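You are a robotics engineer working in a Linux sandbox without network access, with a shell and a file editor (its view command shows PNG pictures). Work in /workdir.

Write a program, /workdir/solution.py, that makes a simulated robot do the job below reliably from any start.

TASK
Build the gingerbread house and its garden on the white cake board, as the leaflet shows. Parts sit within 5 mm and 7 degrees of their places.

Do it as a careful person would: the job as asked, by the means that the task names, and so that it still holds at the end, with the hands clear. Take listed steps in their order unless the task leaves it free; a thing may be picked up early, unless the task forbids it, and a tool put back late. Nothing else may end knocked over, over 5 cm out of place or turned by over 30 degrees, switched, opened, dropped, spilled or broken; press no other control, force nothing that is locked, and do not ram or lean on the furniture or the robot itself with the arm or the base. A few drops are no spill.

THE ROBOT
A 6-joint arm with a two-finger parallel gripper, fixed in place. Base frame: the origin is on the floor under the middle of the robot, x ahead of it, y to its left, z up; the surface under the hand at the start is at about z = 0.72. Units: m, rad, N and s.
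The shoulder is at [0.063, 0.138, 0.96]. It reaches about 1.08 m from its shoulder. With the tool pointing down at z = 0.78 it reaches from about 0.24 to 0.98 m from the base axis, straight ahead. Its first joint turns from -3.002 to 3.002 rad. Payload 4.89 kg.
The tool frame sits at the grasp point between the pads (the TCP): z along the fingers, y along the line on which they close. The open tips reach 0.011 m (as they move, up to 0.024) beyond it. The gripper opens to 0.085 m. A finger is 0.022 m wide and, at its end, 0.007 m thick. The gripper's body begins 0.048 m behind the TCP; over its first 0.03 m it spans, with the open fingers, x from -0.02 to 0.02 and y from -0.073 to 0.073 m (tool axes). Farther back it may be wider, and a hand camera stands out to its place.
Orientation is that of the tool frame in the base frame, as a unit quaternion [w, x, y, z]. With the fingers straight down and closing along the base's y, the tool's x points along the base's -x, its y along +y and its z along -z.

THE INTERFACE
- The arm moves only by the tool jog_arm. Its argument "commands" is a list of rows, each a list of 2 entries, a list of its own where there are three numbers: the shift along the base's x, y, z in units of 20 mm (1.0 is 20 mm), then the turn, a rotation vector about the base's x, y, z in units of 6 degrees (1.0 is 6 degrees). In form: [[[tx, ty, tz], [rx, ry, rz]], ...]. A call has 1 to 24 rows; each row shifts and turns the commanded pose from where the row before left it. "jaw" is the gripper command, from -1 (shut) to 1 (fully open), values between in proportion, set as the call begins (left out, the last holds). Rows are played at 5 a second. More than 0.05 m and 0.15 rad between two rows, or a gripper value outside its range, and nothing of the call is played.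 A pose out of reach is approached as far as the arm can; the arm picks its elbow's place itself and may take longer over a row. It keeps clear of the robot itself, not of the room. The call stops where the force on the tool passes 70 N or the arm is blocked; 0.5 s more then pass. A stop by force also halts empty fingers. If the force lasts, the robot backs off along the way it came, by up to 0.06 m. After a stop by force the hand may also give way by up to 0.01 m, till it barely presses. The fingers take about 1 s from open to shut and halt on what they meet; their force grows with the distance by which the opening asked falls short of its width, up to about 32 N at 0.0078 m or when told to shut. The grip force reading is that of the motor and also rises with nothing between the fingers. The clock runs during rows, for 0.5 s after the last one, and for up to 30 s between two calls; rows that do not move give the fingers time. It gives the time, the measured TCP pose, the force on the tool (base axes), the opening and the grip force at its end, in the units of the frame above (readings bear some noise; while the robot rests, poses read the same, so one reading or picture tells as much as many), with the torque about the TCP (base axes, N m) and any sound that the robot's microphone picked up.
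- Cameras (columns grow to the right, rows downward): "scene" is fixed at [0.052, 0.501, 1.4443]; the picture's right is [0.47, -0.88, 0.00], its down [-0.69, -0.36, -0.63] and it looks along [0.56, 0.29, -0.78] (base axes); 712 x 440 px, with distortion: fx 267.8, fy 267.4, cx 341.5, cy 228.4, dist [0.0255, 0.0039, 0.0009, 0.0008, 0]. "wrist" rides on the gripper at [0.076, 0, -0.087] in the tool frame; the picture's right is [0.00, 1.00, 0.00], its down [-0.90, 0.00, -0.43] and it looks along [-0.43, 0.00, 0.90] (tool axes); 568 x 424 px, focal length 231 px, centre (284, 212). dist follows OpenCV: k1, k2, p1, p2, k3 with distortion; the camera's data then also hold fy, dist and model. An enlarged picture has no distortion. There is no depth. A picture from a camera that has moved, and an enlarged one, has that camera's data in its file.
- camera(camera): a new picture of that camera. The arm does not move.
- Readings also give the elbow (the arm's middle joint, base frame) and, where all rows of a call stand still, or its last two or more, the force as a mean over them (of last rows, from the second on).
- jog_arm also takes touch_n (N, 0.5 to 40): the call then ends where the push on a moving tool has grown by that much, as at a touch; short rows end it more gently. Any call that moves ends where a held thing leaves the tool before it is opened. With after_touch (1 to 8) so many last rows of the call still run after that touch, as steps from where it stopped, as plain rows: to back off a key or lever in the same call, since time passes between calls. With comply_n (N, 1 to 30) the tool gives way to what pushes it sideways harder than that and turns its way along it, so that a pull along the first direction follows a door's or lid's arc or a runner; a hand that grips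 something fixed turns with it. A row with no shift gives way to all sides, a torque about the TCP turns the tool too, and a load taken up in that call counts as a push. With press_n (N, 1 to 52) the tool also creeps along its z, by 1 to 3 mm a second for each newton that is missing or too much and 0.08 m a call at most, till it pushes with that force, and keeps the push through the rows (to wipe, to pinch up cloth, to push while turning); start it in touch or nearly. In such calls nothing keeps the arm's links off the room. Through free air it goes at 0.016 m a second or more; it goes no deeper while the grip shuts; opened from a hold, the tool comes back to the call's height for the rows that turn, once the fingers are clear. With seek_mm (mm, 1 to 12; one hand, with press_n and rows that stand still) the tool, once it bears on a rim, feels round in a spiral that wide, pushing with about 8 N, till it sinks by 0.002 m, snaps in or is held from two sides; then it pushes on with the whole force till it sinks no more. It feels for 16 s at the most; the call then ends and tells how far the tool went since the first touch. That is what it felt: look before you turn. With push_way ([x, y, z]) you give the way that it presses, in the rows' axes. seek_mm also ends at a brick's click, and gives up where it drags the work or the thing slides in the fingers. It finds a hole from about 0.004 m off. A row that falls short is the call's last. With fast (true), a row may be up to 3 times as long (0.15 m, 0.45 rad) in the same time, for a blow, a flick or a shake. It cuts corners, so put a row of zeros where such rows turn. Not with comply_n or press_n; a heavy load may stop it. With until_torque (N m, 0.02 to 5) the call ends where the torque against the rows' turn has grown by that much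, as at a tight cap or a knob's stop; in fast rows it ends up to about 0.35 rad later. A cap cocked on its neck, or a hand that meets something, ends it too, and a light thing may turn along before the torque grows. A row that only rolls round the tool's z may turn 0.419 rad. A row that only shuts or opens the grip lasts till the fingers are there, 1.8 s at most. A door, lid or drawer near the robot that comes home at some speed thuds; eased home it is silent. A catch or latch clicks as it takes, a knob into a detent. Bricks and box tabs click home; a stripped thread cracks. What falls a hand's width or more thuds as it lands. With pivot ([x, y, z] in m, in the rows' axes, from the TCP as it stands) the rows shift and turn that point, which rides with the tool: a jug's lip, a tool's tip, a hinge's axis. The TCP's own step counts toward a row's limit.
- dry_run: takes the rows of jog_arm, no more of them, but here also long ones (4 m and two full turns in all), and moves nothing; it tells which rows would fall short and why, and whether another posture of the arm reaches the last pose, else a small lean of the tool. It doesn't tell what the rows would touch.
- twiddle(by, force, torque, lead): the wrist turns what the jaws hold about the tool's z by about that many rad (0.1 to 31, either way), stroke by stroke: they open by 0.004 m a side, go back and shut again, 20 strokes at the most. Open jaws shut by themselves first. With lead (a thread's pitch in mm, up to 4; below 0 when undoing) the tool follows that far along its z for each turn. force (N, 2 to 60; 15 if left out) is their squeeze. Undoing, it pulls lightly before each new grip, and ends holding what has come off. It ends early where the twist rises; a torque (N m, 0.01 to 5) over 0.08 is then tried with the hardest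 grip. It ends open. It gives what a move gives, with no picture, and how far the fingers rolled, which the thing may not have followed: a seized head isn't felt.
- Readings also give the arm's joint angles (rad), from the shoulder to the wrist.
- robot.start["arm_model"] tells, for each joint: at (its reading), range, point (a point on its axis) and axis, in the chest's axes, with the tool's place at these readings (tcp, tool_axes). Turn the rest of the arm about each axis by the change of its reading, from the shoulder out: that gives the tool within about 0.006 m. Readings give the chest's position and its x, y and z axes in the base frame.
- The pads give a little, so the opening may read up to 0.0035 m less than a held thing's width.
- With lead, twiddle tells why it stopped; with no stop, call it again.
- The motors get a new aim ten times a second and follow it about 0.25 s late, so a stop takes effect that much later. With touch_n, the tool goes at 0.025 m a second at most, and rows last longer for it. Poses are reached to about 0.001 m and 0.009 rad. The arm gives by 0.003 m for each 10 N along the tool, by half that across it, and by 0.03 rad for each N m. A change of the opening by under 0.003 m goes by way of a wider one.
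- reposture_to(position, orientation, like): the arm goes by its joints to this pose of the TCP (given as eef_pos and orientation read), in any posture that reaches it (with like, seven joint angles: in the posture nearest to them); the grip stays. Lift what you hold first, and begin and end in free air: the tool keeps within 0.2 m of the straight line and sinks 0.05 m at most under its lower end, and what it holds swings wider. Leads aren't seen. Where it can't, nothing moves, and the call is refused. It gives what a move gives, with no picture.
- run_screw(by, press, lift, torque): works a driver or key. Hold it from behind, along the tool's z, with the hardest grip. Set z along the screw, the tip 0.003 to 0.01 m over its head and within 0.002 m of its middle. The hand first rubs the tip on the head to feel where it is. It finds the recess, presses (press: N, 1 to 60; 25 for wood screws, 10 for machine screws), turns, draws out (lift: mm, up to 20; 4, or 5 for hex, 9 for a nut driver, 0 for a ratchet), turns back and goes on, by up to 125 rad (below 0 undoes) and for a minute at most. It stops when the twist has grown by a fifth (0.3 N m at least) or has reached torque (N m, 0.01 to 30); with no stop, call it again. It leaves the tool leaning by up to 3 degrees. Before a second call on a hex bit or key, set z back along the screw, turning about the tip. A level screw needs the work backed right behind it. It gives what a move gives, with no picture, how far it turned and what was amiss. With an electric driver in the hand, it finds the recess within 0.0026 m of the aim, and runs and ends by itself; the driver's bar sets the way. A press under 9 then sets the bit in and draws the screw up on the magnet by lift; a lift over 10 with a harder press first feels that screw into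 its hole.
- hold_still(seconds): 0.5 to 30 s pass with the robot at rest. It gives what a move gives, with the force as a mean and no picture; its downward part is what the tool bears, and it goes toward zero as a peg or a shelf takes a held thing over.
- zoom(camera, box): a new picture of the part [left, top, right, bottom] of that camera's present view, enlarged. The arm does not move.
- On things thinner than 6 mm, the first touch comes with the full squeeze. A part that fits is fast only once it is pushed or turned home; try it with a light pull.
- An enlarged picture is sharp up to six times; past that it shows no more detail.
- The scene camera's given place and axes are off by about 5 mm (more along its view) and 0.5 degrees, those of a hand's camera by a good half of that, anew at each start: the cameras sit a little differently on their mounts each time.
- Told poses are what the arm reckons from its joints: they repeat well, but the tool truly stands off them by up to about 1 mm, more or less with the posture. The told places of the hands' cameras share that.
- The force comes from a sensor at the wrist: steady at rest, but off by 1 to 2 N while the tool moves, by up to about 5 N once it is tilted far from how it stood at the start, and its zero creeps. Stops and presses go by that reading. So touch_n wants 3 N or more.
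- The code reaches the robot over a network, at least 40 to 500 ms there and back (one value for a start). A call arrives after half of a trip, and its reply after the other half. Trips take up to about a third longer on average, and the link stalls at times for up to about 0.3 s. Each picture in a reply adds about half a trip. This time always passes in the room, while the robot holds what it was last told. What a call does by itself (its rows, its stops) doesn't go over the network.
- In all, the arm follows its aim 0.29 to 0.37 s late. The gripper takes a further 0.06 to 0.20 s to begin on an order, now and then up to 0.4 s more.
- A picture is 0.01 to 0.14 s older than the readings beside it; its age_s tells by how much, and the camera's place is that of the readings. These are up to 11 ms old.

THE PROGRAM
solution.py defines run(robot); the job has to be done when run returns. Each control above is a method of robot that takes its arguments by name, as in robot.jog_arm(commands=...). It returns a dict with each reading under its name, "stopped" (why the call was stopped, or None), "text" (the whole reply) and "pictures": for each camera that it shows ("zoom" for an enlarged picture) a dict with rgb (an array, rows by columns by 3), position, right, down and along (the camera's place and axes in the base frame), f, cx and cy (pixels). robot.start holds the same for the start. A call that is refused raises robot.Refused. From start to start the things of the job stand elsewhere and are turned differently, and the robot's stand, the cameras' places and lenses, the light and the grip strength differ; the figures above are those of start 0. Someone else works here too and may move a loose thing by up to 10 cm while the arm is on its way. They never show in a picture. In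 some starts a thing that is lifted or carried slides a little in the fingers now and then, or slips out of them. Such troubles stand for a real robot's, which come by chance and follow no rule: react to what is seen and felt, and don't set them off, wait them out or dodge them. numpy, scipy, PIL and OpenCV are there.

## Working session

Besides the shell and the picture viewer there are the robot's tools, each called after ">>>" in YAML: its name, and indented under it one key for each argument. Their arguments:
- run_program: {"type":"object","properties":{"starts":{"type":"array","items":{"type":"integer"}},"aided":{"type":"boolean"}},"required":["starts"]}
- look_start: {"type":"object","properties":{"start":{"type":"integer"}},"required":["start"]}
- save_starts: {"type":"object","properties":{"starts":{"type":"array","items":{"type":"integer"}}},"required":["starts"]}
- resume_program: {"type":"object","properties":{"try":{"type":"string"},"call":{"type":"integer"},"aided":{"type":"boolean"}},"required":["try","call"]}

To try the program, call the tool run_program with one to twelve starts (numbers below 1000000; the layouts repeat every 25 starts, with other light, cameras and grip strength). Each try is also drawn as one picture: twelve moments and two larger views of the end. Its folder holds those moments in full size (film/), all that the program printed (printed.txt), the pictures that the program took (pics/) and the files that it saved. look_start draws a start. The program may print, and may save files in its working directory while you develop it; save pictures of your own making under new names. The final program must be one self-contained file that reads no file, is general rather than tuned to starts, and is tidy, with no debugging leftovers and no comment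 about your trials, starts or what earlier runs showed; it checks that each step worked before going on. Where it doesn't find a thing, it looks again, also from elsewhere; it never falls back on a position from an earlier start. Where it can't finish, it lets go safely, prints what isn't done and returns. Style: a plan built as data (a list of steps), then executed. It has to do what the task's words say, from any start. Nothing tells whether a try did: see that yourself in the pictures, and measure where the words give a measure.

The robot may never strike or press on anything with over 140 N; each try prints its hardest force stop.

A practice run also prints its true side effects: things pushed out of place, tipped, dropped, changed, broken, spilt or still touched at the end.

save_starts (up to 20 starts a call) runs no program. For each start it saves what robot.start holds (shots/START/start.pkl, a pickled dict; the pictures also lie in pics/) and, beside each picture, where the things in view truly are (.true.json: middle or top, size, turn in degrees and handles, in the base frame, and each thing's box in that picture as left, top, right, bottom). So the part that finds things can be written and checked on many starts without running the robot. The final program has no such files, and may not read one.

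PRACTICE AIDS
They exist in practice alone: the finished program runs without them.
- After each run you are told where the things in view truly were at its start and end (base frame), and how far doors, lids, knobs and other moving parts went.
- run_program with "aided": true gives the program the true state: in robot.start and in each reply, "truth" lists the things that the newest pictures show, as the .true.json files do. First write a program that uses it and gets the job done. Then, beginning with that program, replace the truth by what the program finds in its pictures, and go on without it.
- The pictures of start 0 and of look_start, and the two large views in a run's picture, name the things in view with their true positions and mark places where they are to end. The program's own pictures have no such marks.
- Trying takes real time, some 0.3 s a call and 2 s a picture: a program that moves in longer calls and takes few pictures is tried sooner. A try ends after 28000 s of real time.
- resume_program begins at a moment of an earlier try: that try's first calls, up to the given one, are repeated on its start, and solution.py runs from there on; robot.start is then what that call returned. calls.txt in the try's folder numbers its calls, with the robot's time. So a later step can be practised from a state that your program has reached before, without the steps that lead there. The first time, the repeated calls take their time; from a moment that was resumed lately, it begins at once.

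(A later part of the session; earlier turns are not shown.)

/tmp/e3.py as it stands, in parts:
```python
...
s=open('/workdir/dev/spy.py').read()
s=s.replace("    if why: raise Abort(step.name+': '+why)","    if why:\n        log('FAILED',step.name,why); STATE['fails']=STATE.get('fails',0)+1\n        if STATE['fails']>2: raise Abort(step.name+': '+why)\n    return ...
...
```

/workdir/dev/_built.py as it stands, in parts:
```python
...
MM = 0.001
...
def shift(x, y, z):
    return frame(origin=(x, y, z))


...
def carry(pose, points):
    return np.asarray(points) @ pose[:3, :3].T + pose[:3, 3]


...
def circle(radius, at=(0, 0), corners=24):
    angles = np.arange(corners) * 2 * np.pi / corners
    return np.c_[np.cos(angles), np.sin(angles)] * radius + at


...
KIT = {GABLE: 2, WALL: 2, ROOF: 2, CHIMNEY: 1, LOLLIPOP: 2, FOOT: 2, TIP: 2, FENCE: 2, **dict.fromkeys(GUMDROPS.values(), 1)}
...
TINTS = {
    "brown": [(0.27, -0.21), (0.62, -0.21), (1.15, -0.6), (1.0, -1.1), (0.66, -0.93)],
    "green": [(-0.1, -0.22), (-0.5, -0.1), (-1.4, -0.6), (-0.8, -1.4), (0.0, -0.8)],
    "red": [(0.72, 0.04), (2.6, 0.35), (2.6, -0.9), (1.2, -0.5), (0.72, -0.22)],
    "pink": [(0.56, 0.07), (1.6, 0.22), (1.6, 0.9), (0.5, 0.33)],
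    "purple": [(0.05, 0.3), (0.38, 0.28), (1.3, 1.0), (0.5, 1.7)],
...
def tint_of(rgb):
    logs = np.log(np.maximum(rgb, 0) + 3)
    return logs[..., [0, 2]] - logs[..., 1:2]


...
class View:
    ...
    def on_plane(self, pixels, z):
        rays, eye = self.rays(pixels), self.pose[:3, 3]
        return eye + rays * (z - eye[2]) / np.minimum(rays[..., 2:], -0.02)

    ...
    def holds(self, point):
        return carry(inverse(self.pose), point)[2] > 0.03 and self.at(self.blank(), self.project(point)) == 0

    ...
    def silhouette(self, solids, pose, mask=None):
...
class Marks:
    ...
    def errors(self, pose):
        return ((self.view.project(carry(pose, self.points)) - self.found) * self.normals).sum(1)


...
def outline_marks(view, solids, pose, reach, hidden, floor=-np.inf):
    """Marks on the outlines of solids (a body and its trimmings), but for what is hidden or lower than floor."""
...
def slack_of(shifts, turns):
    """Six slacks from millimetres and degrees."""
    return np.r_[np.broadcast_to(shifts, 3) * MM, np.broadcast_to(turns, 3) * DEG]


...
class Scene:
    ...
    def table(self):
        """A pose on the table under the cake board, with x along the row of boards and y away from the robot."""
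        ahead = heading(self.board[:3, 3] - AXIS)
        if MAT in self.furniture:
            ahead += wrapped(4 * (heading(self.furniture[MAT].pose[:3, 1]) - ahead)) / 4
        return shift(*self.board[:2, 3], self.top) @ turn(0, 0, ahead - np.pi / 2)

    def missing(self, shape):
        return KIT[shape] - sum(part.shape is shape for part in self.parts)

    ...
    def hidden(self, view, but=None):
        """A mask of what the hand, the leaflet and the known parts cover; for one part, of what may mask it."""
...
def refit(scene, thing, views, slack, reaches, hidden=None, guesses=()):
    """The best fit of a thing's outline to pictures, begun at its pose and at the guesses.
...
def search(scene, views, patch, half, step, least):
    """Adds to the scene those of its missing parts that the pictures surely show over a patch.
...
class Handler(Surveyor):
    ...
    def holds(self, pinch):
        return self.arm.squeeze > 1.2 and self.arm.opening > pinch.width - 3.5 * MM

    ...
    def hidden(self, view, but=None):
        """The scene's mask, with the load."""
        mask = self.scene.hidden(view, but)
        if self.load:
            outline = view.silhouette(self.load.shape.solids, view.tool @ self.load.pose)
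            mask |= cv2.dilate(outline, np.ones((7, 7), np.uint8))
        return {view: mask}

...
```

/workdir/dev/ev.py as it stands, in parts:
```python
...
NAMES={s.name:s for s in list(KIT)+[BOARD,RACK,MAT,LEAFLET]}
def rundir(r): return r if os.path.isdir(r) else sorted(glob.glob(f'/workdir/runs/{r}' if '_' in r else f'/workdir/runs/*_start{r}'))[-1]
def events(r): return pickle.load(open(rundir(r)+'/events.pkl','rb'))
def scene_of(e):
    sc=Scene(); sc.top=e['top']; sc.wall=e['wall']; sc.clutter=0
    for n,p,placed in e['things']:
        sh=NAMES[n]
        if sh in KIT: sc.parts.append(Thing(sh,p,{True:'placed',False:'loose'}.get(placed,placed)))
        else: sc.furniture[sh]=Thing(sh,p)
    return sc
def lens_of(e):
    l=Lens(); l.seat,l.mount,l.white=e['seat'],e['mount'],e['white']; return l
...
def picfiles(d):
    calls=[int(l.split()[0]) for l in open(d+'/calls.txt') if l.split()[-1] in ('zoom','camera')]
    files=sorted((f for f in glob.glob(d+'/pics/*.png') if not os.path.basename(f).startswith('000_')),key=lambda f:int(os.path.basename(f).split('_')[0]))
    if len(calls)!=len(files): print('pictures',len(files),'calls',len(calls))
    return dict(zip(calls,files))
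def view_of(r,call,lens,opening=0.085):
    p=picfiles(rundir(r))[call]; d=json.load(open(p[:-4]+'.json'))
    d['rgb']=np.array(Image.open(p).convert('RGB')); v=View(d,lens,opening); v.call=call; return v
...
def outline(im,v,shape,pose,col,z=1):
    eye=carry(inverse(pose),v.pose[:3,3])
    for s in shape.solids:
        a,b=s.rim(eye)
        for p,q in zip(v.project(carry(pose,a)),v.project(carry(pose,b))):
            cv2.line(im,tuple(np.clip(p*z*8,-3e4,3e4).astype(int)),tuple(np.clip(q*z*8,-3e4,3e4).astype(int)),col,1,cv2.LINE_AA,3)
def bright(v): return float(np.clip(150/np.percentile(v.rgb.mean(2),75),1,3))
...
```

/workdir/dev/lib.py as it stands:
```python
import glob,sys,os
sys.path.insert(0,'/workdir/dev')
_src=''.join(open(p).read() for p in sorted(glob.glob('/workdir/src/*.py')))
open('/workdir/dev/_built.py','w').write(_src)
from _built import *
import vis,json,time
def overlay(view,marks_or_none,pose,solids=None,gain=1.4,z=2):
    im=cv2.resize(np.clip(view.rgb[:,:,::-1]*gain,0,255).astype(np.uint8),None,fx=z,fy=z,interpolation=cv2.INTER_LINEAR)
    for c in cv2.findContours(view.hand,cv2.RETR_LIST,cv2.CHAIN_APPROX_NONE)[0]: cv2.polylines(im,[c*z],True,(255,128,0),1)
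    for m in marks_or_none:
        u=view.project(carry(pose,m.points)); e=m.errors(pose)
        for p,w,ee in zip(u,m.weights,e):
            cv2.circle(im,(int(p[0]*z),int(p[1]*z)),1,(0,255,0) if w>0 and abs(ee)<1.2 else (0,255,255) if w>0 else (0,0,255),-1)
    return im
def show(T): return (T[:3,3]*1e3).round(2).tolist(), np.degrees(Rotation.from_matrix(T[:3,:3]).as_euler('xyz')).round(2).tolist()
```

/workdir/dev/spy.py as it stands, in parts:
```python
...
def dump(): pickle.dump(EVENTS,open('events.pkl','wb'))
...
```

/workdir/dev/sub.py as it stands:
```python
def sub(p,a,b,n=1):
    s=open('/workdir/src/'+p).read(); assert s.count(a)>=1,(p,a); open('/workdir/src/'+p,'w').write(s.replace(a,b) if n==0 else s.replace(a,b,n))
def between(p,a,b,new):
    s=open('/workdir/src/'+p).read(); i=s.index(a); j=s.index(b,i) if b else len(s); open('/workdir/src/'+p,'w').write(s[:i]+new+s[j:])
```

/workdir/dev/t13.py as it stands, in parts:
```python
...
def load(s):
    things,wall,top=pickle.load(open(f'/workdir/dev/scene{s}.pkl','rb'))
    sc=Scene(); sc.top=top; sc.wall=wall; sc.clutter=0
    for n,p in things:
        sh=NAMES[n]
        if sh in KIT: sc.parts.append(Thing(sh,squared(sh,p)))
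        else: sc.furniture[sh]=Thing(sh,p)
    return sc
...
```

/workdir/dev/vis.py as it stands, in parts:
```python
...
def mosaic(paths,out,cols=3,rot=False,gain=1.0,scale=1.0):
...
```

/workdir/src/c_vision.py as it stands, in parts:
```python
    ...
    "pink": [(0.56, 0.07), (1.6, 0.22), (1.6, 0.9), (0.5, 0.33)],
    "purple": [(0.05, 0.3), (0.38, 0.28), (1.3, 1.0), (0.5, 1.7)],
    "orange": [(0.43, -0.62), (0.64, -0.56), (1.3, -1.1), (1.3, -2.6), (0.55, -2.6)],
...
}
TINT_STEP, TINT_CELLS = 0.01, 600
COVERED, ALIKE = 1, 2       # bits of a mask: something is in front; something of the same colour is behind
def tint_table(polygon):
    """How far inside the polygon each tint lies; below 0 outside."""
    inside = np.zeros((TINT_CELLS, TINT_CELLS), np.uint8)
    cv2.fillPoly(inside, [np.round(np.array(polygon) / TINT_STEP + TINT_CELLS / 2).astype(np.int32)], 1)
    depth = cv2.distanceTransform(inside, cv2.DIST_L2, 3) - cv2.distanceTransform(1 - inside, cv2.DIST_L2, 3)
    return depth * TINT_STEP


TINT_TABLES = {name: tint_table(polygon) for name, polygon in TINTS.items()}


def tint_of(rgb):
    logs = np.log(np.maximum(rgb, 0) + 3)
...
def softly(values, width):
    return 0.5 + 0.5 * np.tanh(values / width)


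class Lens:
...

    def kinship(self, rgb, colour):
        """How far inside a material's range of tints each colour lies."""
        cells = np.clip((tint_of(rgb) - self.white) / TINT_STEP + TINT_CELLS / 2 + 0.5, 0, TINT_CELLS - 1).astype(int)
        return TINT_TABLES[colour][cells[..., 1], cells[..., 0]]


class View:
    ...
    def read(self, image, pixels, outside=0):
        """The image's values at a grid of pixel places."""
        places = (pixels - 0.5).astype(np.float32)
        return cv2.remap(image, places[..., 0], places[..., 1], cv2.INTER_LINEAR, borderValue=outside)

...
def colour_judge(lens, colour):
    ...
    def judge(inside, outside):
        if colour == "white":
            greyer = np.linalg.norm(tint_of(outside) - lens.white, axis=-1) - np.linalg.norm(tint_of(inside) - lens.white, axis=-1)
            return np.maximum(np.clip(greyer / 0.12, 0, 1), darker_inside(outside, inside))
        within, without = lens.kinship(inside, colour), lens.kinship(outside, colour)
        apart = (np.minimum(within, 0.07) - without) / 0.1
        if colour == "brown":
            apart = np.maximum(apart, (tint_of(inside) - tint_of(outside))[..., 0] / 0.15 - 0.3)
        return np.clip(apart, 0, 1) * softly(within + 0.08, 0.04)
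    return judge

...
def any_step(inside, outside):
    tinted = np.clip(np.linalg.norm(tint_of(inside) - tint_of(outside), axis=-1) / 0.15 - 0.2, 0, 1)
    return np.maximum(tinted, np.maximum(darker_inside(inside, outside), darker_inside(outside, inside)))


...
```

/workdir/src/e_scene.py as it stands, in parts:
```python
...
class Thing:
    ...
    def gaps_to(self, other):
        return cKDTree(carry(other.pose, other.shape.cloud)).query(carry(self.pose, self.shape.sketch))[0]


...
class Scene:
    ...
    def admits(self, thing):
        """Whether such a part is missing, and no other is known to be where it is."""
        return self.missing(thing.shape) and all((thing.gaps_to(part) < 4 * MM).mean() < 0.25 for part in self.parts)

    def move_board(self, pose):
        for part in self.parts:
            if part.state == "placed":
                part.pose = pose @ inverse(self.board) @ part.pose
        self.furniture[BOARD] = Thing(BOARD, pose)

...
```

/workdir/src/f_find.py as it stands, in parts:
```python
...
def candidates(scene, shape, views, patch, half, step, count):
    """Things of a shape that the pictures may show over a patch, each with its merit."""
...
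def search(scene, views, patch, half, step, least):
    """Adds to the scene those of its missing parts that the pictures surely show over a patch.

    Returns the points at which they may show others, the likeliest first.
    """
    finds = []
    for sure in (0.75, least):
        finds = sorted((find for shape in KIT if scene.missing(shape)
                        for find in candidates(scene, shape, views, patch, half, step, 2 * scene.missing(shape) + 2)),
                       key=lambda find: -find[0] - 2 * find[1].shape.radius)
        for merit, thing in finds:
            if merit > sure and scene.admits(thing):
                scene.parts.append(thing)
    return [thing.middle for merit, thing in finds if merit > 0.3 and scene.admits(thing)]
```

View /workdir/pics/m.png

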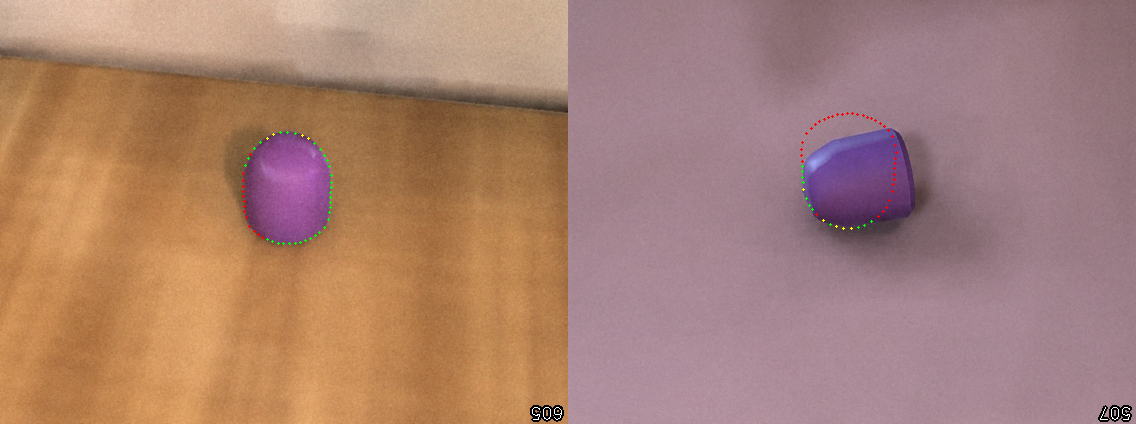

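```bash
cd /workdir/dev; sed -n '/STEP purple gumdrop/,$p' ../runs/031_start635/log.txt | head -70; ls ../runs | awk -F_ '{print $1}' | uniq -c | tail -12; du -sh ../runs; df -h /workdir | tail -1
```

```text
STEP purple gumdrop c468 t984 real 1133
   refit c470 purple gumdrop merit 0.89 fill 1.00 n 50/52 moved [3.86, -2.38, 0.01] [45.9, -173.8, 0.3]
   plan cpu 9.5 from [950.0, 254.0, 729.0] up -0.01 lean 20>25 cost 12.65 hold [24.1, -0.0, 8.7] [0.0, 70.0, 180.0] PARK
   refit c474 purple gumdrop merit 0.70 fill 1.00 n 80/109 moved [-0.21, -0.16, 0.23] [0.1, -0.3, -0.2]
      c477 t1010 follow 1 {'jaw': 15.0} z 753.2 F [0.5, 0.7, 0.6] open 16.8 sq 7.0 
   load c481 share 0.46 n 13 grip pt [0.27, -0.09, 0.09] turn(tool) [-0.0, -0.1, -0.0] foot(world) [0.22, 0.05, -0.22]
   steer c482 n 1 miss [0.62, 0.43, -0.65] yaw 0.38 F [0.6, 0.9, 1.7] 
   lower c483 TOUCH at [0.4, 0.4, 1.8] F [0.4, 0.9, 2.6] sq 7.0
   FEEL True h 1.8
STEP purple gumdrop c485 t1029 real 1184
   refit c489 purple gumdrop merit 0.67 fill 1.00 n 38/51 moved [1.66, -2.41, -0.15] [11.1, -179.4, -0.4]
   plan cpu 5.7 from [621.0, 156.0, 739.0] up -0.01 lean 40>29 cost 3.16 hold [17.0, -0.0, 23.7] [180.0, 50.0, -0.0] PARK
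   refit c493 purple gumdrop merit 0.39 fill 1.00 n 42/98 moved [-0.26, -0.44, -0.08] [0.0, 0.0, -0.2]
      c496 t1058 follow 1 {'jaw': 15.0} z 755.6 F [0.8, 1.2, 2.3] open 16.8 sq 6.6 
   load c499 share 0.29 n 8 grip pt [0.0, 0.0, 0.0] turn(tool) [0.0, 0.0, 0.0] foot(world) [0.0, 0.0, 0.0]
   steer c501 n 2 miss [-0.36, -0.07, 0.43] yaw 0.02 F [0.2, 0.7, -0.0] 
   lower c502 TOUCH at [-0.2, -0.4, -0.1] F [0.6, 0.6, 0.6] sq 6.7
   FEEL True h -0.1
STEP purple gumdrop c504 t1077 real 1233
   refit c507 purple gumdrop merit 0.22 fill 1.00 n 15/54 moved [1.77, 0.04, 0.07] [0.1, 179.3, 1.3]
   refit c509 purple gumdrop merit 0.32 fill 1.00 n 18/46 moved [0.66, -3.95, -0.18] [0.0, -179.3, -1.4]
   refit c511 purple gumdrop merit 0.38 fill 1.00 n 16/34 moved [2.76, -1.29, 0.11] [0.5, -0.7, -0.2]
   search_round c515 [616.0, 161.0, 739.0] 0.12 found [('purple gumdrop', [618.0, 160.0, 737.0])] leads 0
   TROUBLE Trouble its part was not where it had been
STEP purple gumdrop c515 t1100 real 1253
   refit c517 purple gumdrop merit 0.94 fill 1.00 n 64/64 moved [0.37, -0.32, 0.01] [0.7, 0.1, -0.5]
   refit c521 purple gumdrop merit 0.95 fill 1.00 n 106/107 moved [-1.04, -0.13, 0.27] [-0.8, -0.3, -2.0]
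      c524 t1118 follow 1 {'jaw': 15.0} z 757.1 F [0.3, 0.1, 1.2] open 16.8 sq 6.7 
   load c528 share 0.72 n 13 grip pt [0.16, -0.17, -0.02] turn(tool) [-0.0, -0.3, 0.0] foot(world) [-0.14, -0.1, 0.16]
   board c528 share 0.91 n 129 [-1.1, -0.3, -0.09] [0.0, 0.0, -0.6] True
   load c530 share 0.87 n 20 grip pt [-0.04, -0.11, -0.01] turn(tool) [0.0, -0.0, 0.0] foot(world) [-0.08, -0.08, -0.03]
   board c530 share 0.74 n 76 [-0.2, -0.15, 0.06] [-0.0, 0.0, -0.0] True
   steer c535 n 5 miss [-0.56, -0.72, 0.24] yaw 0.02 F [1.6, 2.5, 2.0] 
   lower c536 free at [-0.5, -0.4, 1.8] F [1.6, 2.3, 2.2] sq 7.3
   lower c537 TOUCH at [-0.5, -0.4, 0.2] F [1.7, 2.6, 2.6] sq 6.9
   FEEL True h 0.2
   refit c543 purple gumdrop merit 0.83 fill 1.00 n 26/27 moved [1.17, -0.93, -0.0] [-0.2, 0.2, -0.0]
   board c543 share 0.99 n 182 [0.95, -0.07, -0.04] [-0.0, -0.0, 0.6] True
   CHECK purple gumdrop True 0.7 mm 0.3 deg merit 0.83 [21.9, -88.7, -5.0] [-0.3, -0.1, -15.1]
STEP left fence c543 t1156 real 1310
   refit c545 fence merit 0.95 fill 1.00 n 72/72 moved [0.26, -0.18, -0.61] [-0.1, -0.2, 0.6]
   plan cpu 0.5 from [198.0, 465.0, 751.0] up 1.00 lean 0>0 cost 0.37 hold [-0.0, 0.0, 48.9] [180.0, 0.0, 180.0] 
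   refit c549 fence merit 0.94 fill 1.00 n 132/136 moved [0.42, 1.24, 0.01] [-0.2, 0.3, 0.3]
      c552 t1172 follow 1 {'jaw': 4.5} z 777.7 F [-0.2, -0.8, 1.5] open 5.9 sq 6.1 
   load c556 share 0.97 n 37 grip pt [-0.63, -0.98, -0.01] turn(tool) [-0.0, -0.0, -0.5] foot(world) [-0.25, -1.14, 0.02]
   board c556 share 1.00 n 124 [-0.25, 0.71, 0.01] [0.0, -0.0, -0.1] True
   load c558 share 0.98 n 57 grip pt [-0.0, -0.01, -0.01] turn(tool) [-0.0, 0.0, 0.0] foot(world) [-0.0, -0.0, 0.01]
   board c558 share 0.99 n 155 [0.1, 0.05, -0.08] [0.0, -0.0, -0.0] True
   steer c561 n 3 miss [-0.05, -0.13, 0.2] yaw 0.14 F [1.0, -0.0, 1.5] 
   lower c563 free at [1.2, -0.1, 14.5] F [0.8, 0.1, 1.8] sq 6.0
   lower c565 TOUCH at [-0.6, -0.4, 0.7] F [0.6, -0.2, 1.4] sq 6.0
   TUCK True h 0.7 F [0.6, -0.2, 1.4]
   refit c570 fence merit 0.94 fill 1.00 n 68/68 moved [1.04, 0.34, 0.97] [-0.3, -0.0, 0.1]
   board c570 share 0.22 n 33 [1.06, 0.63, 0.19] [-0.0, 0.0, 0.1] True
   CHECK left fence True 0.8 mm 0.3 deg merit 0.94 [-84.9, -92.1, -13.2] [-0.2, -0.3, -0.0]
STEP right fence c570 t1211 real 1374
   refit c572 fence merit 0.95 fill 1.00 n 71/71 moved [1.41, 0.76, -0.42] [-0.1, -0.1, 0.1]
   plan cpu 0.8 from [125.0, 547.0, 750.0] up 1.00 lean 0>0 cost 0.27 hold [-0.0, 0.0, 48.9] [180.0, 0.0, 0.0] 
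   refit c576 fence merit 0.95 fill 1.00 n 130/133 moved [-0.17, 0.97, 0.04] [-0.5, 0.5, -0.1]
      c579 t1229 follow 1 {'jaw': 4.5} z 777.9 F [0.1, -0.7, 1.5] open 5.9 sq 6.1 
   load c583 share 1.00 n 40 grip pt [-0.2, -0.95, -0.03] turn(tool) [-0.0, 0.0, -0.5] foot(world) [-0.53, -0.81, 0.03]
   board c583 share 0.97 n 170 [-2.58, -1.68, -0.06] [0.0, -0.0, -0.2] True
   load c585 share 1.00 n 59 grip pt [-0.02, -0.02, -0.06] turn(tool) [-0.0, 0.0, 0.0] foot(world) [0.0, -0.03, 0.06]
   board c585 share 0.99 n 163 [0.01, -0.4, -0.09] [0.0, 0.0, 0.0] True
   steer c590 n 5 miss [-0.26, 0.33, -0.14] yaw -0.11 F [1.1, -0.1, 1.3] 
   lower c592 TOUCH at [-1.2, -0.1, 14.3] F [1.0, -0.4, 1.5] sq 5.9
   TUCK False h 14.3 F [1.0, -0.4, 1.5]
   load c595 share 1.00 n 59 grip pt [0.01, -0.02, -0.04] turn(tool) [-0.0, 0.0, -0.0] foot(world) [-0.02, -0.01, 0.04]
   board c595 share 0.99 n 166 [-0.23, -0.15, -0.1] [0.0, -0.0, -0.0] True
   steer c600 n 5 miss [0.14, 0.19, -0.14] yaw -0.09 F [1.4, -0.2, 1.2] 
      6 020
      3 021
      5 022
      8 023
      1 024
      1 025
      4 026
      4 027
      8 028
      1 029
      1 030
     10 031
2.1G	../runs
/dev/vda        252G  3.6G   78G   5% /
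```

```bash
cd /workdir/dev; cat > t45.py <<'E'
"""tints of the parts over all runs"""
from ev import *
import collections
out=collections.defaultdict(list)
for d in sorted(glob.glob('/workdir/runs/0[23]*')):
    if not os.path.exists(d+'/events.pkl') or int(os.path.basename(d)[:3])<24: continue
    try: E=events(d)
    except Exception as e: continue
    seen=collections.Counter()
    for e in E:
        if e['kind'] not in ('refit','load') or e['name'] not in NAMES: continue
        sh=NAMES[e['name']]
        if seen[sh]>=(8 if sh.round else 3): continue
        c,op=e['views'][0]
        try: v=view_of(d,c,lens_of(e),op)
        except Exception: continue
        pose=e['fitted']
        m=outline_marks(v,sh.solids,pose,2.5,v.hand)
        n=sum(((k.weights>0)&(abs(k.errors(pose))<1.5)).sum() for k in m); N=sum(len(k.weights) for k in m)
        if n<0.4*N or n<12: continue
        seen[sh]+=1
        for i,solid in enumerate(sh.solids):
            if solid.colour=='white': continue
            mask=v.silhouette([solid],pose)
            if i==0: mask&=1-cv2.dilate(v.silhouette(sh.solids[1:],pose),np.ones((5,5),np.uint8))
            mask=cv2.erode(mask&(1-v.hand),np.ones((7,7),np.uint8))
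            px=cv2.blur(v.rgb,(3,3))[mask>0]
            if len(px)<50: continue
            px=px[np.random.choice(len(px),50)]
            out[solid.colour].append((os.path.basename(d),c,tint_of(px)-v.lens.white,px))
pickle.dump(dict(out),open('/tmp/tints.pkl','wb'))
print({k:len(v) for k,v in out.items()})
E
time python3 t45.py 2>&1 | tail -3
cat > t46.py <<'E'
from lib import *
import pickle
out=pickle.load(open('/tmp/tints.pkl','rb'))
S=220; im=np.full((5*S,4*S,3),255,np.uint8)
def P(t): return (int((t[0]+1.3)*S),int((2.0-t[1])*S))
cols=dict(brown=(30,70,130),green=(0,160,0),red=(0,0,255),pink=(200,100,255),purple=(200,0,120),orange=(0,140,255),yellow=(0,200,200),mat=(150,150,150))
for k,v in out.items():
    for _,_,t,_ in v:
        for p in t[:25]: cv2.circle(im,P(p),0,cols[k],-1)
for k,poly in TINTS.items(): cv2.polylines(im,[np.array([P(p) for p in poly])],True,(0,0,0),1)
for x in np.arange(-1,2.6,0.5): cv2.putText(im,'%.1f'%x,P((x,1.9)),0,0.4,(0,0,0))
for y in np.arange(-2.5,2,0.5): cv2.putText(im,'%.1f'%y,P((-1.28,y)),0,0.4,(0,0,0))
cv2.imwrite('/workdir/pics/m.png',im)
E
python3 t46.py
```

```text
{'brown': 310, 'red': 151, 'pink': 184, 'green': 133, 'yellow': 105, 'orange': 116, 'purple': 107}
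real	0m37.975s
user	0m36.142s
sys	0m0.546s
```

View /workdir/pics/m.png

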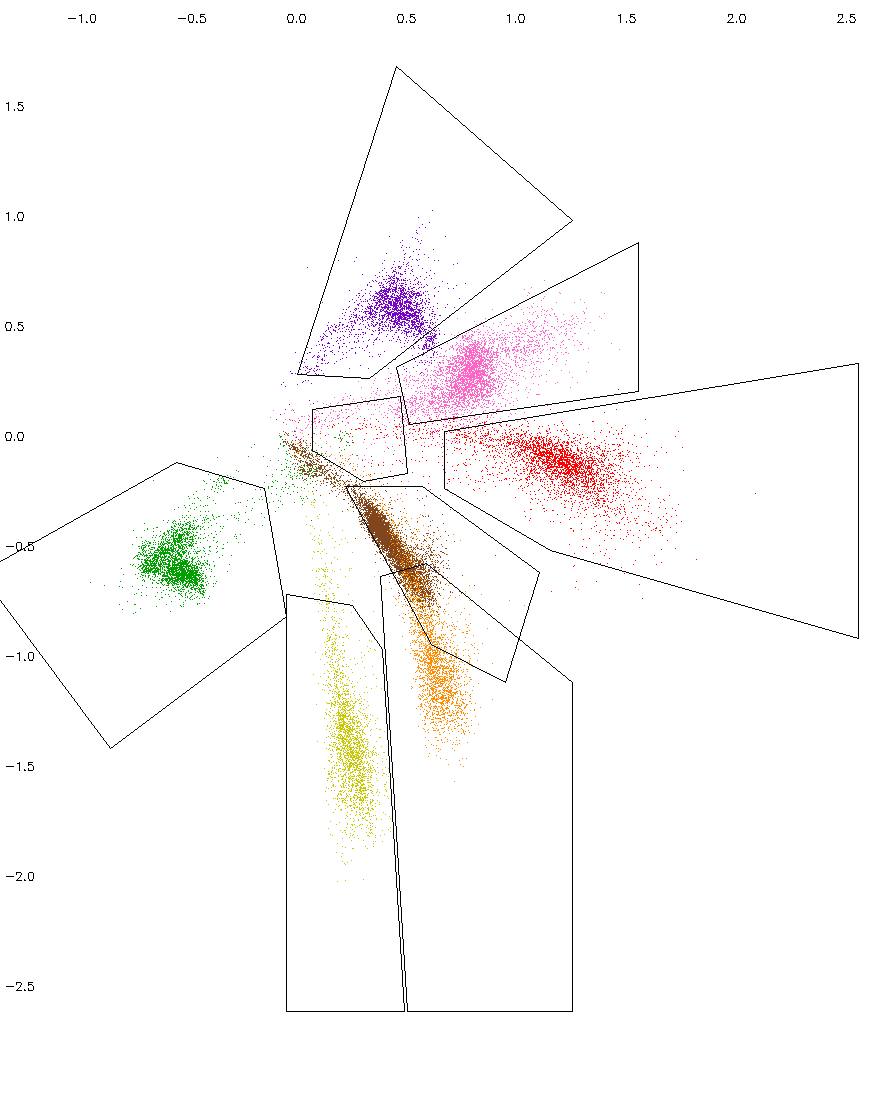

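```bash
cd /workdir/dev; ls ../runs/031_start632 ../shots | head -60; cat t42.py; head -c 600 ../runs/031_start632/printed.txt; sed -n 1,60p ../runs/031_start632/calls.txt | awk '{printf "%s:%s ", $1,$NF}'; ls ../shots/7/pics
```

```text
../runs/031_start632:
calls.txt
events.pkl
film
film.png
log.txt
pics
printed.txt
solution.py

../shots:
0
1
10
11
12
13
14
15
16
17
18
19
2
20
21
22
23
24
3
4
5
6
7
8
9
"""wide survey views with the furniture"""
from ev import *
r=sys.argv[1]; E=events(r); e=next(e for e in E if e['kind']=='survey'); sc=scene_of(e); calls=sorted(picfiles(rundir(r)))
ims=[]
for c in [calls[int(k)] for k in sys.argv[2:]]:
    v=view_of(r,c,lens_of(e)); im=np.clip(v.rgb[:,:,::-1]*bright(v),0,255).astype(np.uint8).copy()
    for t in sc.furniture.values(): outline(im,v,t.shape,t.pose,(0,255,0))
    cv2.putText(im,str(c),(4,16),0,0.55,(255,255,255),1); ims.append(im)
vis.mosaic(ims,'/workdir/pics/m.png',2,True,scale=1.2)
ABORT orange gumdrop: no part for it can be found and reached
1:jog_arm 2:camera 3:jog_arm 4:camera 5:jog_arm 6:camera 7:jog_arm 8:camera 9:jog_arm 10:zoom 11:jog_arm 12:zoom 13:jog_arm 14:zoom 15:jog_arm 16:zoom 17:jog_arm 18:zoom 19:jog_arm 20:zoom 21:jog_arm 22:zoom 23:jog_arm 24:zoom 25:jog_arm 26:zoom 27:jog_arm 28:zoom 29:jog_arm 30:zoom 31:jog_arm 32:zoom 33:jog_arm 34:zoom 35:jog_arm 36:zoom 37:jog_arm 38:zoom 39:jog_arm 40:zoom 41:jog_arm 42:jog_arm 43:zoom 44:jog_arm 45:zoom 46:jog_arm 47:zoom 48:jog_arm 49:zoom 50:jog_arm 51:zoom 52:jog_arm 53:zoom 54:jog_arm 55:zoom 56:jog_arm 57:jog_arm 58:jog_arm 59:zoom 60:jog_arm 000_scene.json
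000_scene.png
000_scene.true.json
000_wrist.json
000_wrist.png
000_wrist.true.json
```

```bash
cd /workdir/dev; cat sub.py; python3 -c "
import json
d=json.load(open('/workdir/shots/7/pics/000_scene.true.json'))
print(type(d)); 
for t in (d if isinstance(d,list) else d.get('things',d)): print(str(t)[:200])
" | head -30
```

```text
def sub(p,a,b,n=1):
    s=open('/workdir/src/'+p).read(); assert s.count(a)>=1,(p,a); open('/workdir/src/'+p,'w').write(s.replace(a,b) if n==0 else s.replace(a,b,n))
def between(p,a,b,new):
    s=open('/workdir/src/'+p).read(); i=s.index(a); j=s.index(b,i) if b else len(s); open('/workdir/src/'+p,'w').write(s[:i]+new+s[j:])
<class 'dict'>
{'name': 'slotted cake board', 'centre': [0.421, 0.562, 0.729], 'size': [0.28, 0.22, 0.018], 'yaw': -44.0, 'tilt': 0, 'foot_top_z': [0.72, 0.738], 'box': [337, 197, 484, 321]}
{'name': 'gingerbread gable', 'centre': [0.193, 0.818, 0.781], 'size': [0.139, 0.006, 0.105], 'yaw': -45.0, 'tilt': 0, 'foot_top_z': [0.729, 0.834], 'box': [229, 294, 300, 341]}
{'name': 'gingerbread wall', 'centre': [0.131, 0.774, 0.759], 'size': [0.078, 0.006, 0.06], 'yaw': -45.0, 'tilt': 0, 'foot_top_z': [0.729, 0.789], 'box': [255, 341, 303, 378]}
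{'name': 'gingerbread roof', 'centre': [0.655, 0.207, 0.738], 'size': [0.074, 0.12, 0.019], 'yaw': -53.0, 'tilt': 0, 'foot_top_z': [0.729, 0.748], 'box': [519, 179, 578, 219]}
{'name': 'gingerbread fence', 'centre': [0.088, 0.725, 0.751], 'size': [0.06, 0.006, 0.044], 'yaw': -45.0, 'tilt': 0, 'foot_top_z': [0.729, 0.773], 'box': [284, 381, 319, 410]}
{'name': 'tree biscuit foot', 'centre': [0.292, 0.719, 0.762], 'size': [0.05, 0.006, 0.067], 'yaw': -45.0, 'tilt': 0, 'foot_top_z': [0.729, 0.796], 'box': [321, 271, 342, 292]}
{'name': 'tree biscuit tip', 'centre': [0.636, 0.481, 0.766], 'size': [0.05, 0.006, 0.075], 'yaw': -45.0, 'tilt': 0, 'foot_top_z': [0.729, 0.804], 'box': [435, 170, 451, 193]}
{'name': 'pink lollipop', 'centre': [0.63, 0.085, 0.727], 'size': [0.023, 0.023, 0.072], 'yaw': -163.0, 'tilt': 80, 'foot_top_z': [0.707, 0.746], 'box': [587, 209, 614, 219]}
{'name': 'gingerbread gable', 'centre': [0.246, 0.871, 0.781], 'size': [0.139, 0.006, 0.105], 'yaw': -45.0, 'tilt': 0, 'foot_top_z': [0.729, 0.834], 'box': [214, 265, 282, 308]}
{'name': 'gingerbread wall', 'centre': [0.216, 0.689, 0.759], 'size': [0.078, 0.006, 0.06], 'yaw': -45.0, 'tilt': 0, 'foot_top_z': [0.729, 0.789], 'box': [319, 303, 356, 337]}
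{'name': 'gingerbread roof', 'centre': [0.888, 0.471, 0.729], 'size': [0.074, 0.12, 0.019], 'yaw': 136.0, 'tilt': 0, 'foot_top_z': [0.72, 0.739], 'box': [422, 125, 465, 153]}
{'name': 'gingerbread fence', 'centre': [0.166, 0.647, 0.751], 'size': [0.06, 0.006, 0.044], 'yaw': -45.0, 'tilt': 0, 'foot_top_z': [0.729, 0.773], 'box': [342, 342, 371, 369]}
{'name': 'tree biscuit foot', 'centre': [0.345, 0.772, 0.762], 'size': [0.05, 0.006, 0.067], 'yaw': -45.0, 'tilt': 0, 'foot_top_z': [0.729, 0.796], 'box': [304, 245, 323, 265]}
{'name': 'tree biscuit tip', 'centre': [0.694, 0.423, 0.766], 'size': [0.05, 0.006, 0.075], 'yaw': -45.0, 'tilt': 0, 'foot_top_z': [0.729, 0.804], 'box': [456, 158, 473, 182]}
{'name': 'pink lollipop', 'centre': [0.582, 0.483, 0.732], 'size': [0.023, 0.023, 0.072], 'yaw': -28.0, 'tilt': 73, 'foot_top_z': [0.711, 0.754], 'box': [429, 200, 456, 211]}
{'name': 'gingerbread chimney', 'centre': [0.67, 0.359, 0.75], 'size': [0.035, 0.023, 0.043], 'yaw': 85.0, 'tilt': 0, 'foot_top_z': [0.729, 0.772], 'box': [479, 173, 500, 191]}
```

```bash
cd /workdir/dev; cat > t47.py <<'E'
"""t47.py [RUNGLOB...]: the survey's search replayed on its station views, against the layout's truth"""
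from ev import *
import lib
TN={'gable':'gable','wall':'wall','roof':'roof','fence':'fence','foot':'tree foot','tip':'tree tip','lollipop':'lollipop','chimney':'chimney'}
def truth(n):
    out={}
    for cam in ('scene','wrist'):
        d=json.load(open(f'/workdir/shots/{n%25}/pics/000_{cam}.true.json'))
        for t in d['things']:
            name=t['name'] if 'gumdrop' in t['name'] else TN.get(t['name'].split()[-1])
            if name: out[(name,tuple(t['centre']))]=1
    return list(out)
def station_views(d,e):
    sc=scene_of(e); lens=lens_of(e); table=sc.table
    st=[(-0.3,0.0),(-0.3,0.0),(0.0,-0.06),(0.25,-0.04),(0.42,-0.04),(0.44,0.2),(0.2,0.2)]
    pts=carry(table,[(x,y,0.02) for x,y in st]); views=[]
    for c in sorted(picfiles(d))[8:24]:
        v=view_of(d,c,lens); hit=v.on_plane(v.size/2*0+v.centre,pts[0,2])
        if np.linalg.norm(pts-hit,axis=1).min()<0.012 and len(views)<7: views.append(v)
    return sc,views
if __name__=='__main__':
  for g in sys.argv[1:]:
    for d in sorted(glob.glob(f'/workdir/runs/{g}*')):
        e=next((e for e in events(d) if e['kind']=='survey'),None)
        if e is None: continue
        sc,views=station_views(d,e); sc.parts=[]; t0=time.time()
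        leads=search(sc,views,sc.table@shift(0.05,0.07,0),(0.6,0.36),3*MM,0.6)
        T=truth(int(d.split('start')[-1])); false=[]
        for p in sc.parts:
            c=carry(p.pose,p.shape.middle)
            if not any(n==p.shape.name and np.linalg.norm(np.array(x)[:2]-c[:2])<0.014 for n,x in T): false.append((p.shape.name,(c*1e3).round().tolist(),'known' if sum(n==p.shape.name for n,x in T)==KIT[p.shape] else '?'))
        print(os.path.basename(d),len(views),'t%.0f'%(time.time()-t0),'missing',[s.name for s in KIT if sc.missing(s)],'leads',len(leads),'odd',[f for f in false if f[2]=='known'],flush=True)
E
(python3 t47.py 031 > /tmp/a.txt 2>&1 &) ; python3 t47.py 028; sleep 20; cat /tmp/a.txt
```

```text
028_start600 7 t9 missing [] leads 0 odd []
028_start603 7 t9 missing ['red gumdrop'] leads 2 odd []
028_start608 7 t11 missing ['tree tip'] leads 2 odd []
028_start609 7 t9 missing ['gable', 'wall', 'tree foot', 'fence'] leads 4 odd []
028_start614 7 t8 missing [] leads 0 odd []
028_start617 7 t15 missing ['roof', 'chimney', 'lollipop', 'tree tip', 'yellow gumdrop', 'orange gumdrop'] leads 11 odd []
028_start619 5 t9 missing ['gable', 'wall', 'tree foot', 'fence'] leads 3 odd []
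028_start622 7 t12 missing ['orange gumdrop'] leads 4 odd []
031_start628 7 t11 missing ['roof'] leads 2 odd []
031_start630 7 t9 missing [] leads 0 odd []
031_start631 7 t8 missing [] leads 0 odd []
031_start632 7 t13 missing ['roof', 'yellow gumdrop'] leads 3 odd []
031_start633 7 t15 missing ['lollipop', 'fence', 'purple gumdrop'] leads 6 odd []
031_start634 7 t9 missing ['gable', 'lollipop'] leads 1 odd []
031_start635 7 t14 missing ['wall', 'roof', 'chimney', 'lollipop', 'tree tip', 'red gumdrop', 'yellow gumdrop', 'orange gumdrop'] leads 15 odd []
031_start636 7 t8 missing [] leads 0 odd []
031_start644 6 t8 missing ['chimney'] leads 3 odd []
```

```bash
cd /workdir/dev; python3 - <<'E'
from sub import *
sub('c_vision.py','"purple": [(0.05, 0.3), (0.38, 0.28), (1.3, 1.0), (0.5, 1.7)],','"purple": [(0.05, 0.3), (0.38, 0.26), (0.64, 0.34), (0.8, 0.55), (1.3, 1.0), (0.5, 1.7)],')
sub('c_vision.py','''TINT_STEP, TINT_CELLS''','''GLOSSY = ("red", "pink", "purple", "orange", "yellow")
TINT_STEP, TINT_CELLS''')
sub('c_vision.py','''        return np.clip(apart, 0, 1) * softly(within + 0.08, 0.04)
''','''        trust = np.clip(apart, 0, 1) * softly(within + 0.08, 0.04)
        if colour in GLOSSY:
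            trust = np.maximum(trust, 0.45 * any_step(inside, outside) * softly(-without, 0.04) * lens.glare(inside, colour))
        return trust
''')
sub('c_vision.py','''    def kinship(self, rgb, colour):
        """How far inside a material's range of tints each colour lies."""
        cells = np.clip((tint_of(rgb) - self.white) / TINT_STEP + TINT_CELLS / 2 + 0.5, 0, TINT_CELLS - 1).astype(int)
        return TINT_TABLES[colour][cells[..., 1], cells[..., 0]]
''','''    def kinship(self, rgb, colour, tables=TINT_TABLES):
        """How far inside a material's range of tints each colour lies."""
        cells = np.clip((tint_of(rgb) - self.white) / TINT_STEP + TINT_CELLS / 2 + 0.5, 0, TINT_CELLS - 1).astype(int)
        return tables[colour][cells[..., 1], cells[..., 0]]

    def glare(self, rgb, colour):
        """How surely each colour is that of a sweet, more or less washed out by the light that it mirrors."""
        return softly(self.kinship(rgb, colour, GLARE_TABLES) + 0.05, 0.04)
''')
sub('c_vision.py','''TINT_TABLES = {name: tint_table(polygon) for name, polygon in TINTS.items()}
''','''TINT_TABLES = {name: tint_table(polygon) for name, polygon in TINTS.items()}
GLARE_TABLES = {name: tint_table(cv2.convexHull(np.float32(TINTS[name] + [(0.1, 0.1), (-0.1, 0.1), (-0.1, -0.1)]))[:, 0])
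                for name in GLOSSY}
''')
sub('e_scene.py','''    def move_board(self''','''    def add(self, thing):
        """Notes a part; a smaller one that was thought to be there was only a piece of it."""
        self.parts = [part for part in self.parts if part.state != "loose" or (part.gaps_to(thing) < 4 * MM).mean() < 0.5]
        self.parts.append(thing)

    def move_board(self''')
between('f_find.py','    finds = []\n    for sure in','    return [thing.middle for merit','''    finds, known = [], None
    for sure in (0.75, least, least):
        if known == scene.parts:
            break
        known = list(scene.parts) if sure == least else None
        finds = sorted((find for shape in KIT if scene.missing(shape)
                        for find in candidates(scene, shape, views, patch, half, step, 2 * scene.missing(shape) + 2)),
                       key=lambda find: -find[0] - 2 * find[1].shape.radius)
        for merit, thing in finds:
            if merit > sure and scene.admits(thing):
                scene.add(thing)
''')
E
python3 - <<'E'
s=open('/workdir/dev/t47.py').read()
s=s.replace("sc,views=station_views(d,e); sc.parts=[]","sc,views=station_views(d,e); was=list(sc.parts); sc.parts=[]")
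s=s.replace("[f for f in false if f[2]=='known']","[f for f in false if f[2]=='known'],'new',[(p.shape.name,(p.middle*1e3).round().tolist()) for p in sc.parts if not any(q.shape is p.shape and np.linalg.norm(q.middle-p.middle)<0.008 for q in was)]")
open('/workdir/dev/t47.py','w').write(s)
E
(python3 t47.py 031 > /tmp/a.txt 2>&1 &) ; python3 t47.py 028; sleep 35; cat /tmp/a.txt
```

```text
028_start600 7 t10 missing [] leads 0 odd [] new []
028_start603 7 t10 missing [] leads 0 odd [] new []
028_start608 7 t13 missing ['tree tip'] leads 2 odd [] new []
028_start609 7 t13 missing ['gable', 'wall', 'tree foot', 'fence'] leads 4 odd [] new []
028_start614 7 t9 missing [] leads 0 odd [] new []
028_start617 7 t20 missing ['roof', 'chimney', 'lollipop', 'tree tip', 'yellow gumdrop'] leads 9 odd [] new []
028_start619 5 t11 missing ['gable', 'wall', 'tree foot', 'fence'] leads 3 odd [] new []
028_start622 7 t11 missing [] leads 0 odd [] new []
031_start628 7 t11 missing ['roof'] leads 1 odd [] new [('red gumdrop', [847.0, 207.0, 729.0])]
031_start630 7 t9 missing [] leads 0 odd [] new [('red gumdrop', [723.0, -83.0, 730.0])]
031_start631 7 t9 missing [] leads 0 odd [] new []
031_start632 7 t14 missing ['roof'] leads 0 odd [] new []
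031_start633 7 t16 missing ['lollipop'] leads 2 odd [('fence', [753.0, 31.0, 742.0], 'known')] new [('fence', [753.0, 31.0, 742.0])]
031_start634 7 t10 missing ['gable', 'lollipop'] leads 1 odd [] new []
031_start635 7 t20 missing ['wall', 'roof', 'chimney', 'lollipop', 'tree tip', 'red gumdrop', 'yellow gumdrop'] leads 17 odd [] new []
031_start636 7 t9 missing [] leads 0 odd [] new []
031_start644 6 t10 missing ['chimney'] leads 1 odd [] new []
031_start647 7 t9 missing [] leads 0 odd [] new []
```

```bash
cd /workdir/dev; cat > t48.py <<'E'
"""t48.py RUN: station views with the finds of the replayed search"""
from t47 import *
d=rundir(sys.argv[1]); e=next(e for e in events(d) if e['kind']=='survey')
sc,views=station_views(d,e); was=list(sc.parts); sc.parts=[]
leads=search(sc,views,sc.table@shift(0.05,0.07,0),(0.6,0.36),3*MM,0.6)
for q in was:
    near=[v for v in views if v.holds(q.middle)]; s2=scene_of(e); s2.parts=[]
    f=refit(s2,q,near,slack_of(3,3),(2,1,0.6),{v:s2.hidden(v) for v in near})
    if f.merit<0.7: print(q.shape.name,(q.middle*1e3).round(),len(near),'merit %.2f share %.2f fill %.2f'%(f.merit,f.share,f.fill))
ims=[]
for k in sys.argv[2:]:
    v=views[int(k)]; im=np.clip(v.rgb[:,:,::-1]*bright(v),0,255).astype(np.uint8).copy()
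    for t in sc.parts: outline(im,v,t.shape,t.pose,(0,255,0))
    ims.append(im)
vis.mosaic(ims,'/workdir/pics/m.png',2,True,scale=1.2)
E
python3 t48.py 635 3 4 5 6; cp ../pics/m.png ../pics/m1.png;  python3 t48.py 633 3 4
```

```text
gable [232. 635. 780.] 2 merit 0.59 share 0.63 fill 1.00
roof [717. -56. 723.] 2 merit 0.64 share 0.66 fill 1.00
purple gumdrop [946. 256. 729.] 2 merit 0.62 share 0.68 fill 1.00
wall [249. 505. 759.] 3 merit 0.55 share 0.59 fill 1.00
tree tip [672. 303. 766.] 3 merit 0.44 share 0.51 fill 1.00
tree tip [730. 246. 767.] 5 merit 0.30 share 0.33 fill 1.00
red gumdrop [734. 284. 739.] 5 merit 0.29 share 0.41 fill 0.78
chimney [808.  34. 738.] 3 merit 0.57 share 0.61 fill 1.00
lollipop [879. 224. 733.] 3 merit 0.58 share 0.63 fill 0.96
yellow gumdrop [354. 253. 730.] 2 merit 0.51 share 0.57 fill 1.00
roof [735. 112. 733.] 4 merit 0.43 share 0.44 fill 1.00
orange gumdrop [543.  33. 730.] 2 merit 0.56 share 0.63 fill 0.99
gable [265. 836. 780.] 2 merit 0.69 share 0.72 fill 1.00
wall [292. 707. 758.] 3 merit 0.69 share 0.73 fill 1.00
tree tip [765. 423. 766.] 5 merit 0.68 share 0.71 fill 1.00
roof [612. 370. 732.] 3 merit 0.61 share 0.62 fill 1.00
chimney [857. 425. 731.] 4 merit 0.65 share 0.68 fill 1.00
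fence [243. 663. 751.] 3 merit 0.60 share 0.68 fill 0.96
lollipop [878. 241. 733.] 3 merit 0.48 share 0.68 fill 0.72
lollipop [901. 386. 732.] 4 merit 0.50 share 0.67 fill 0.77
```

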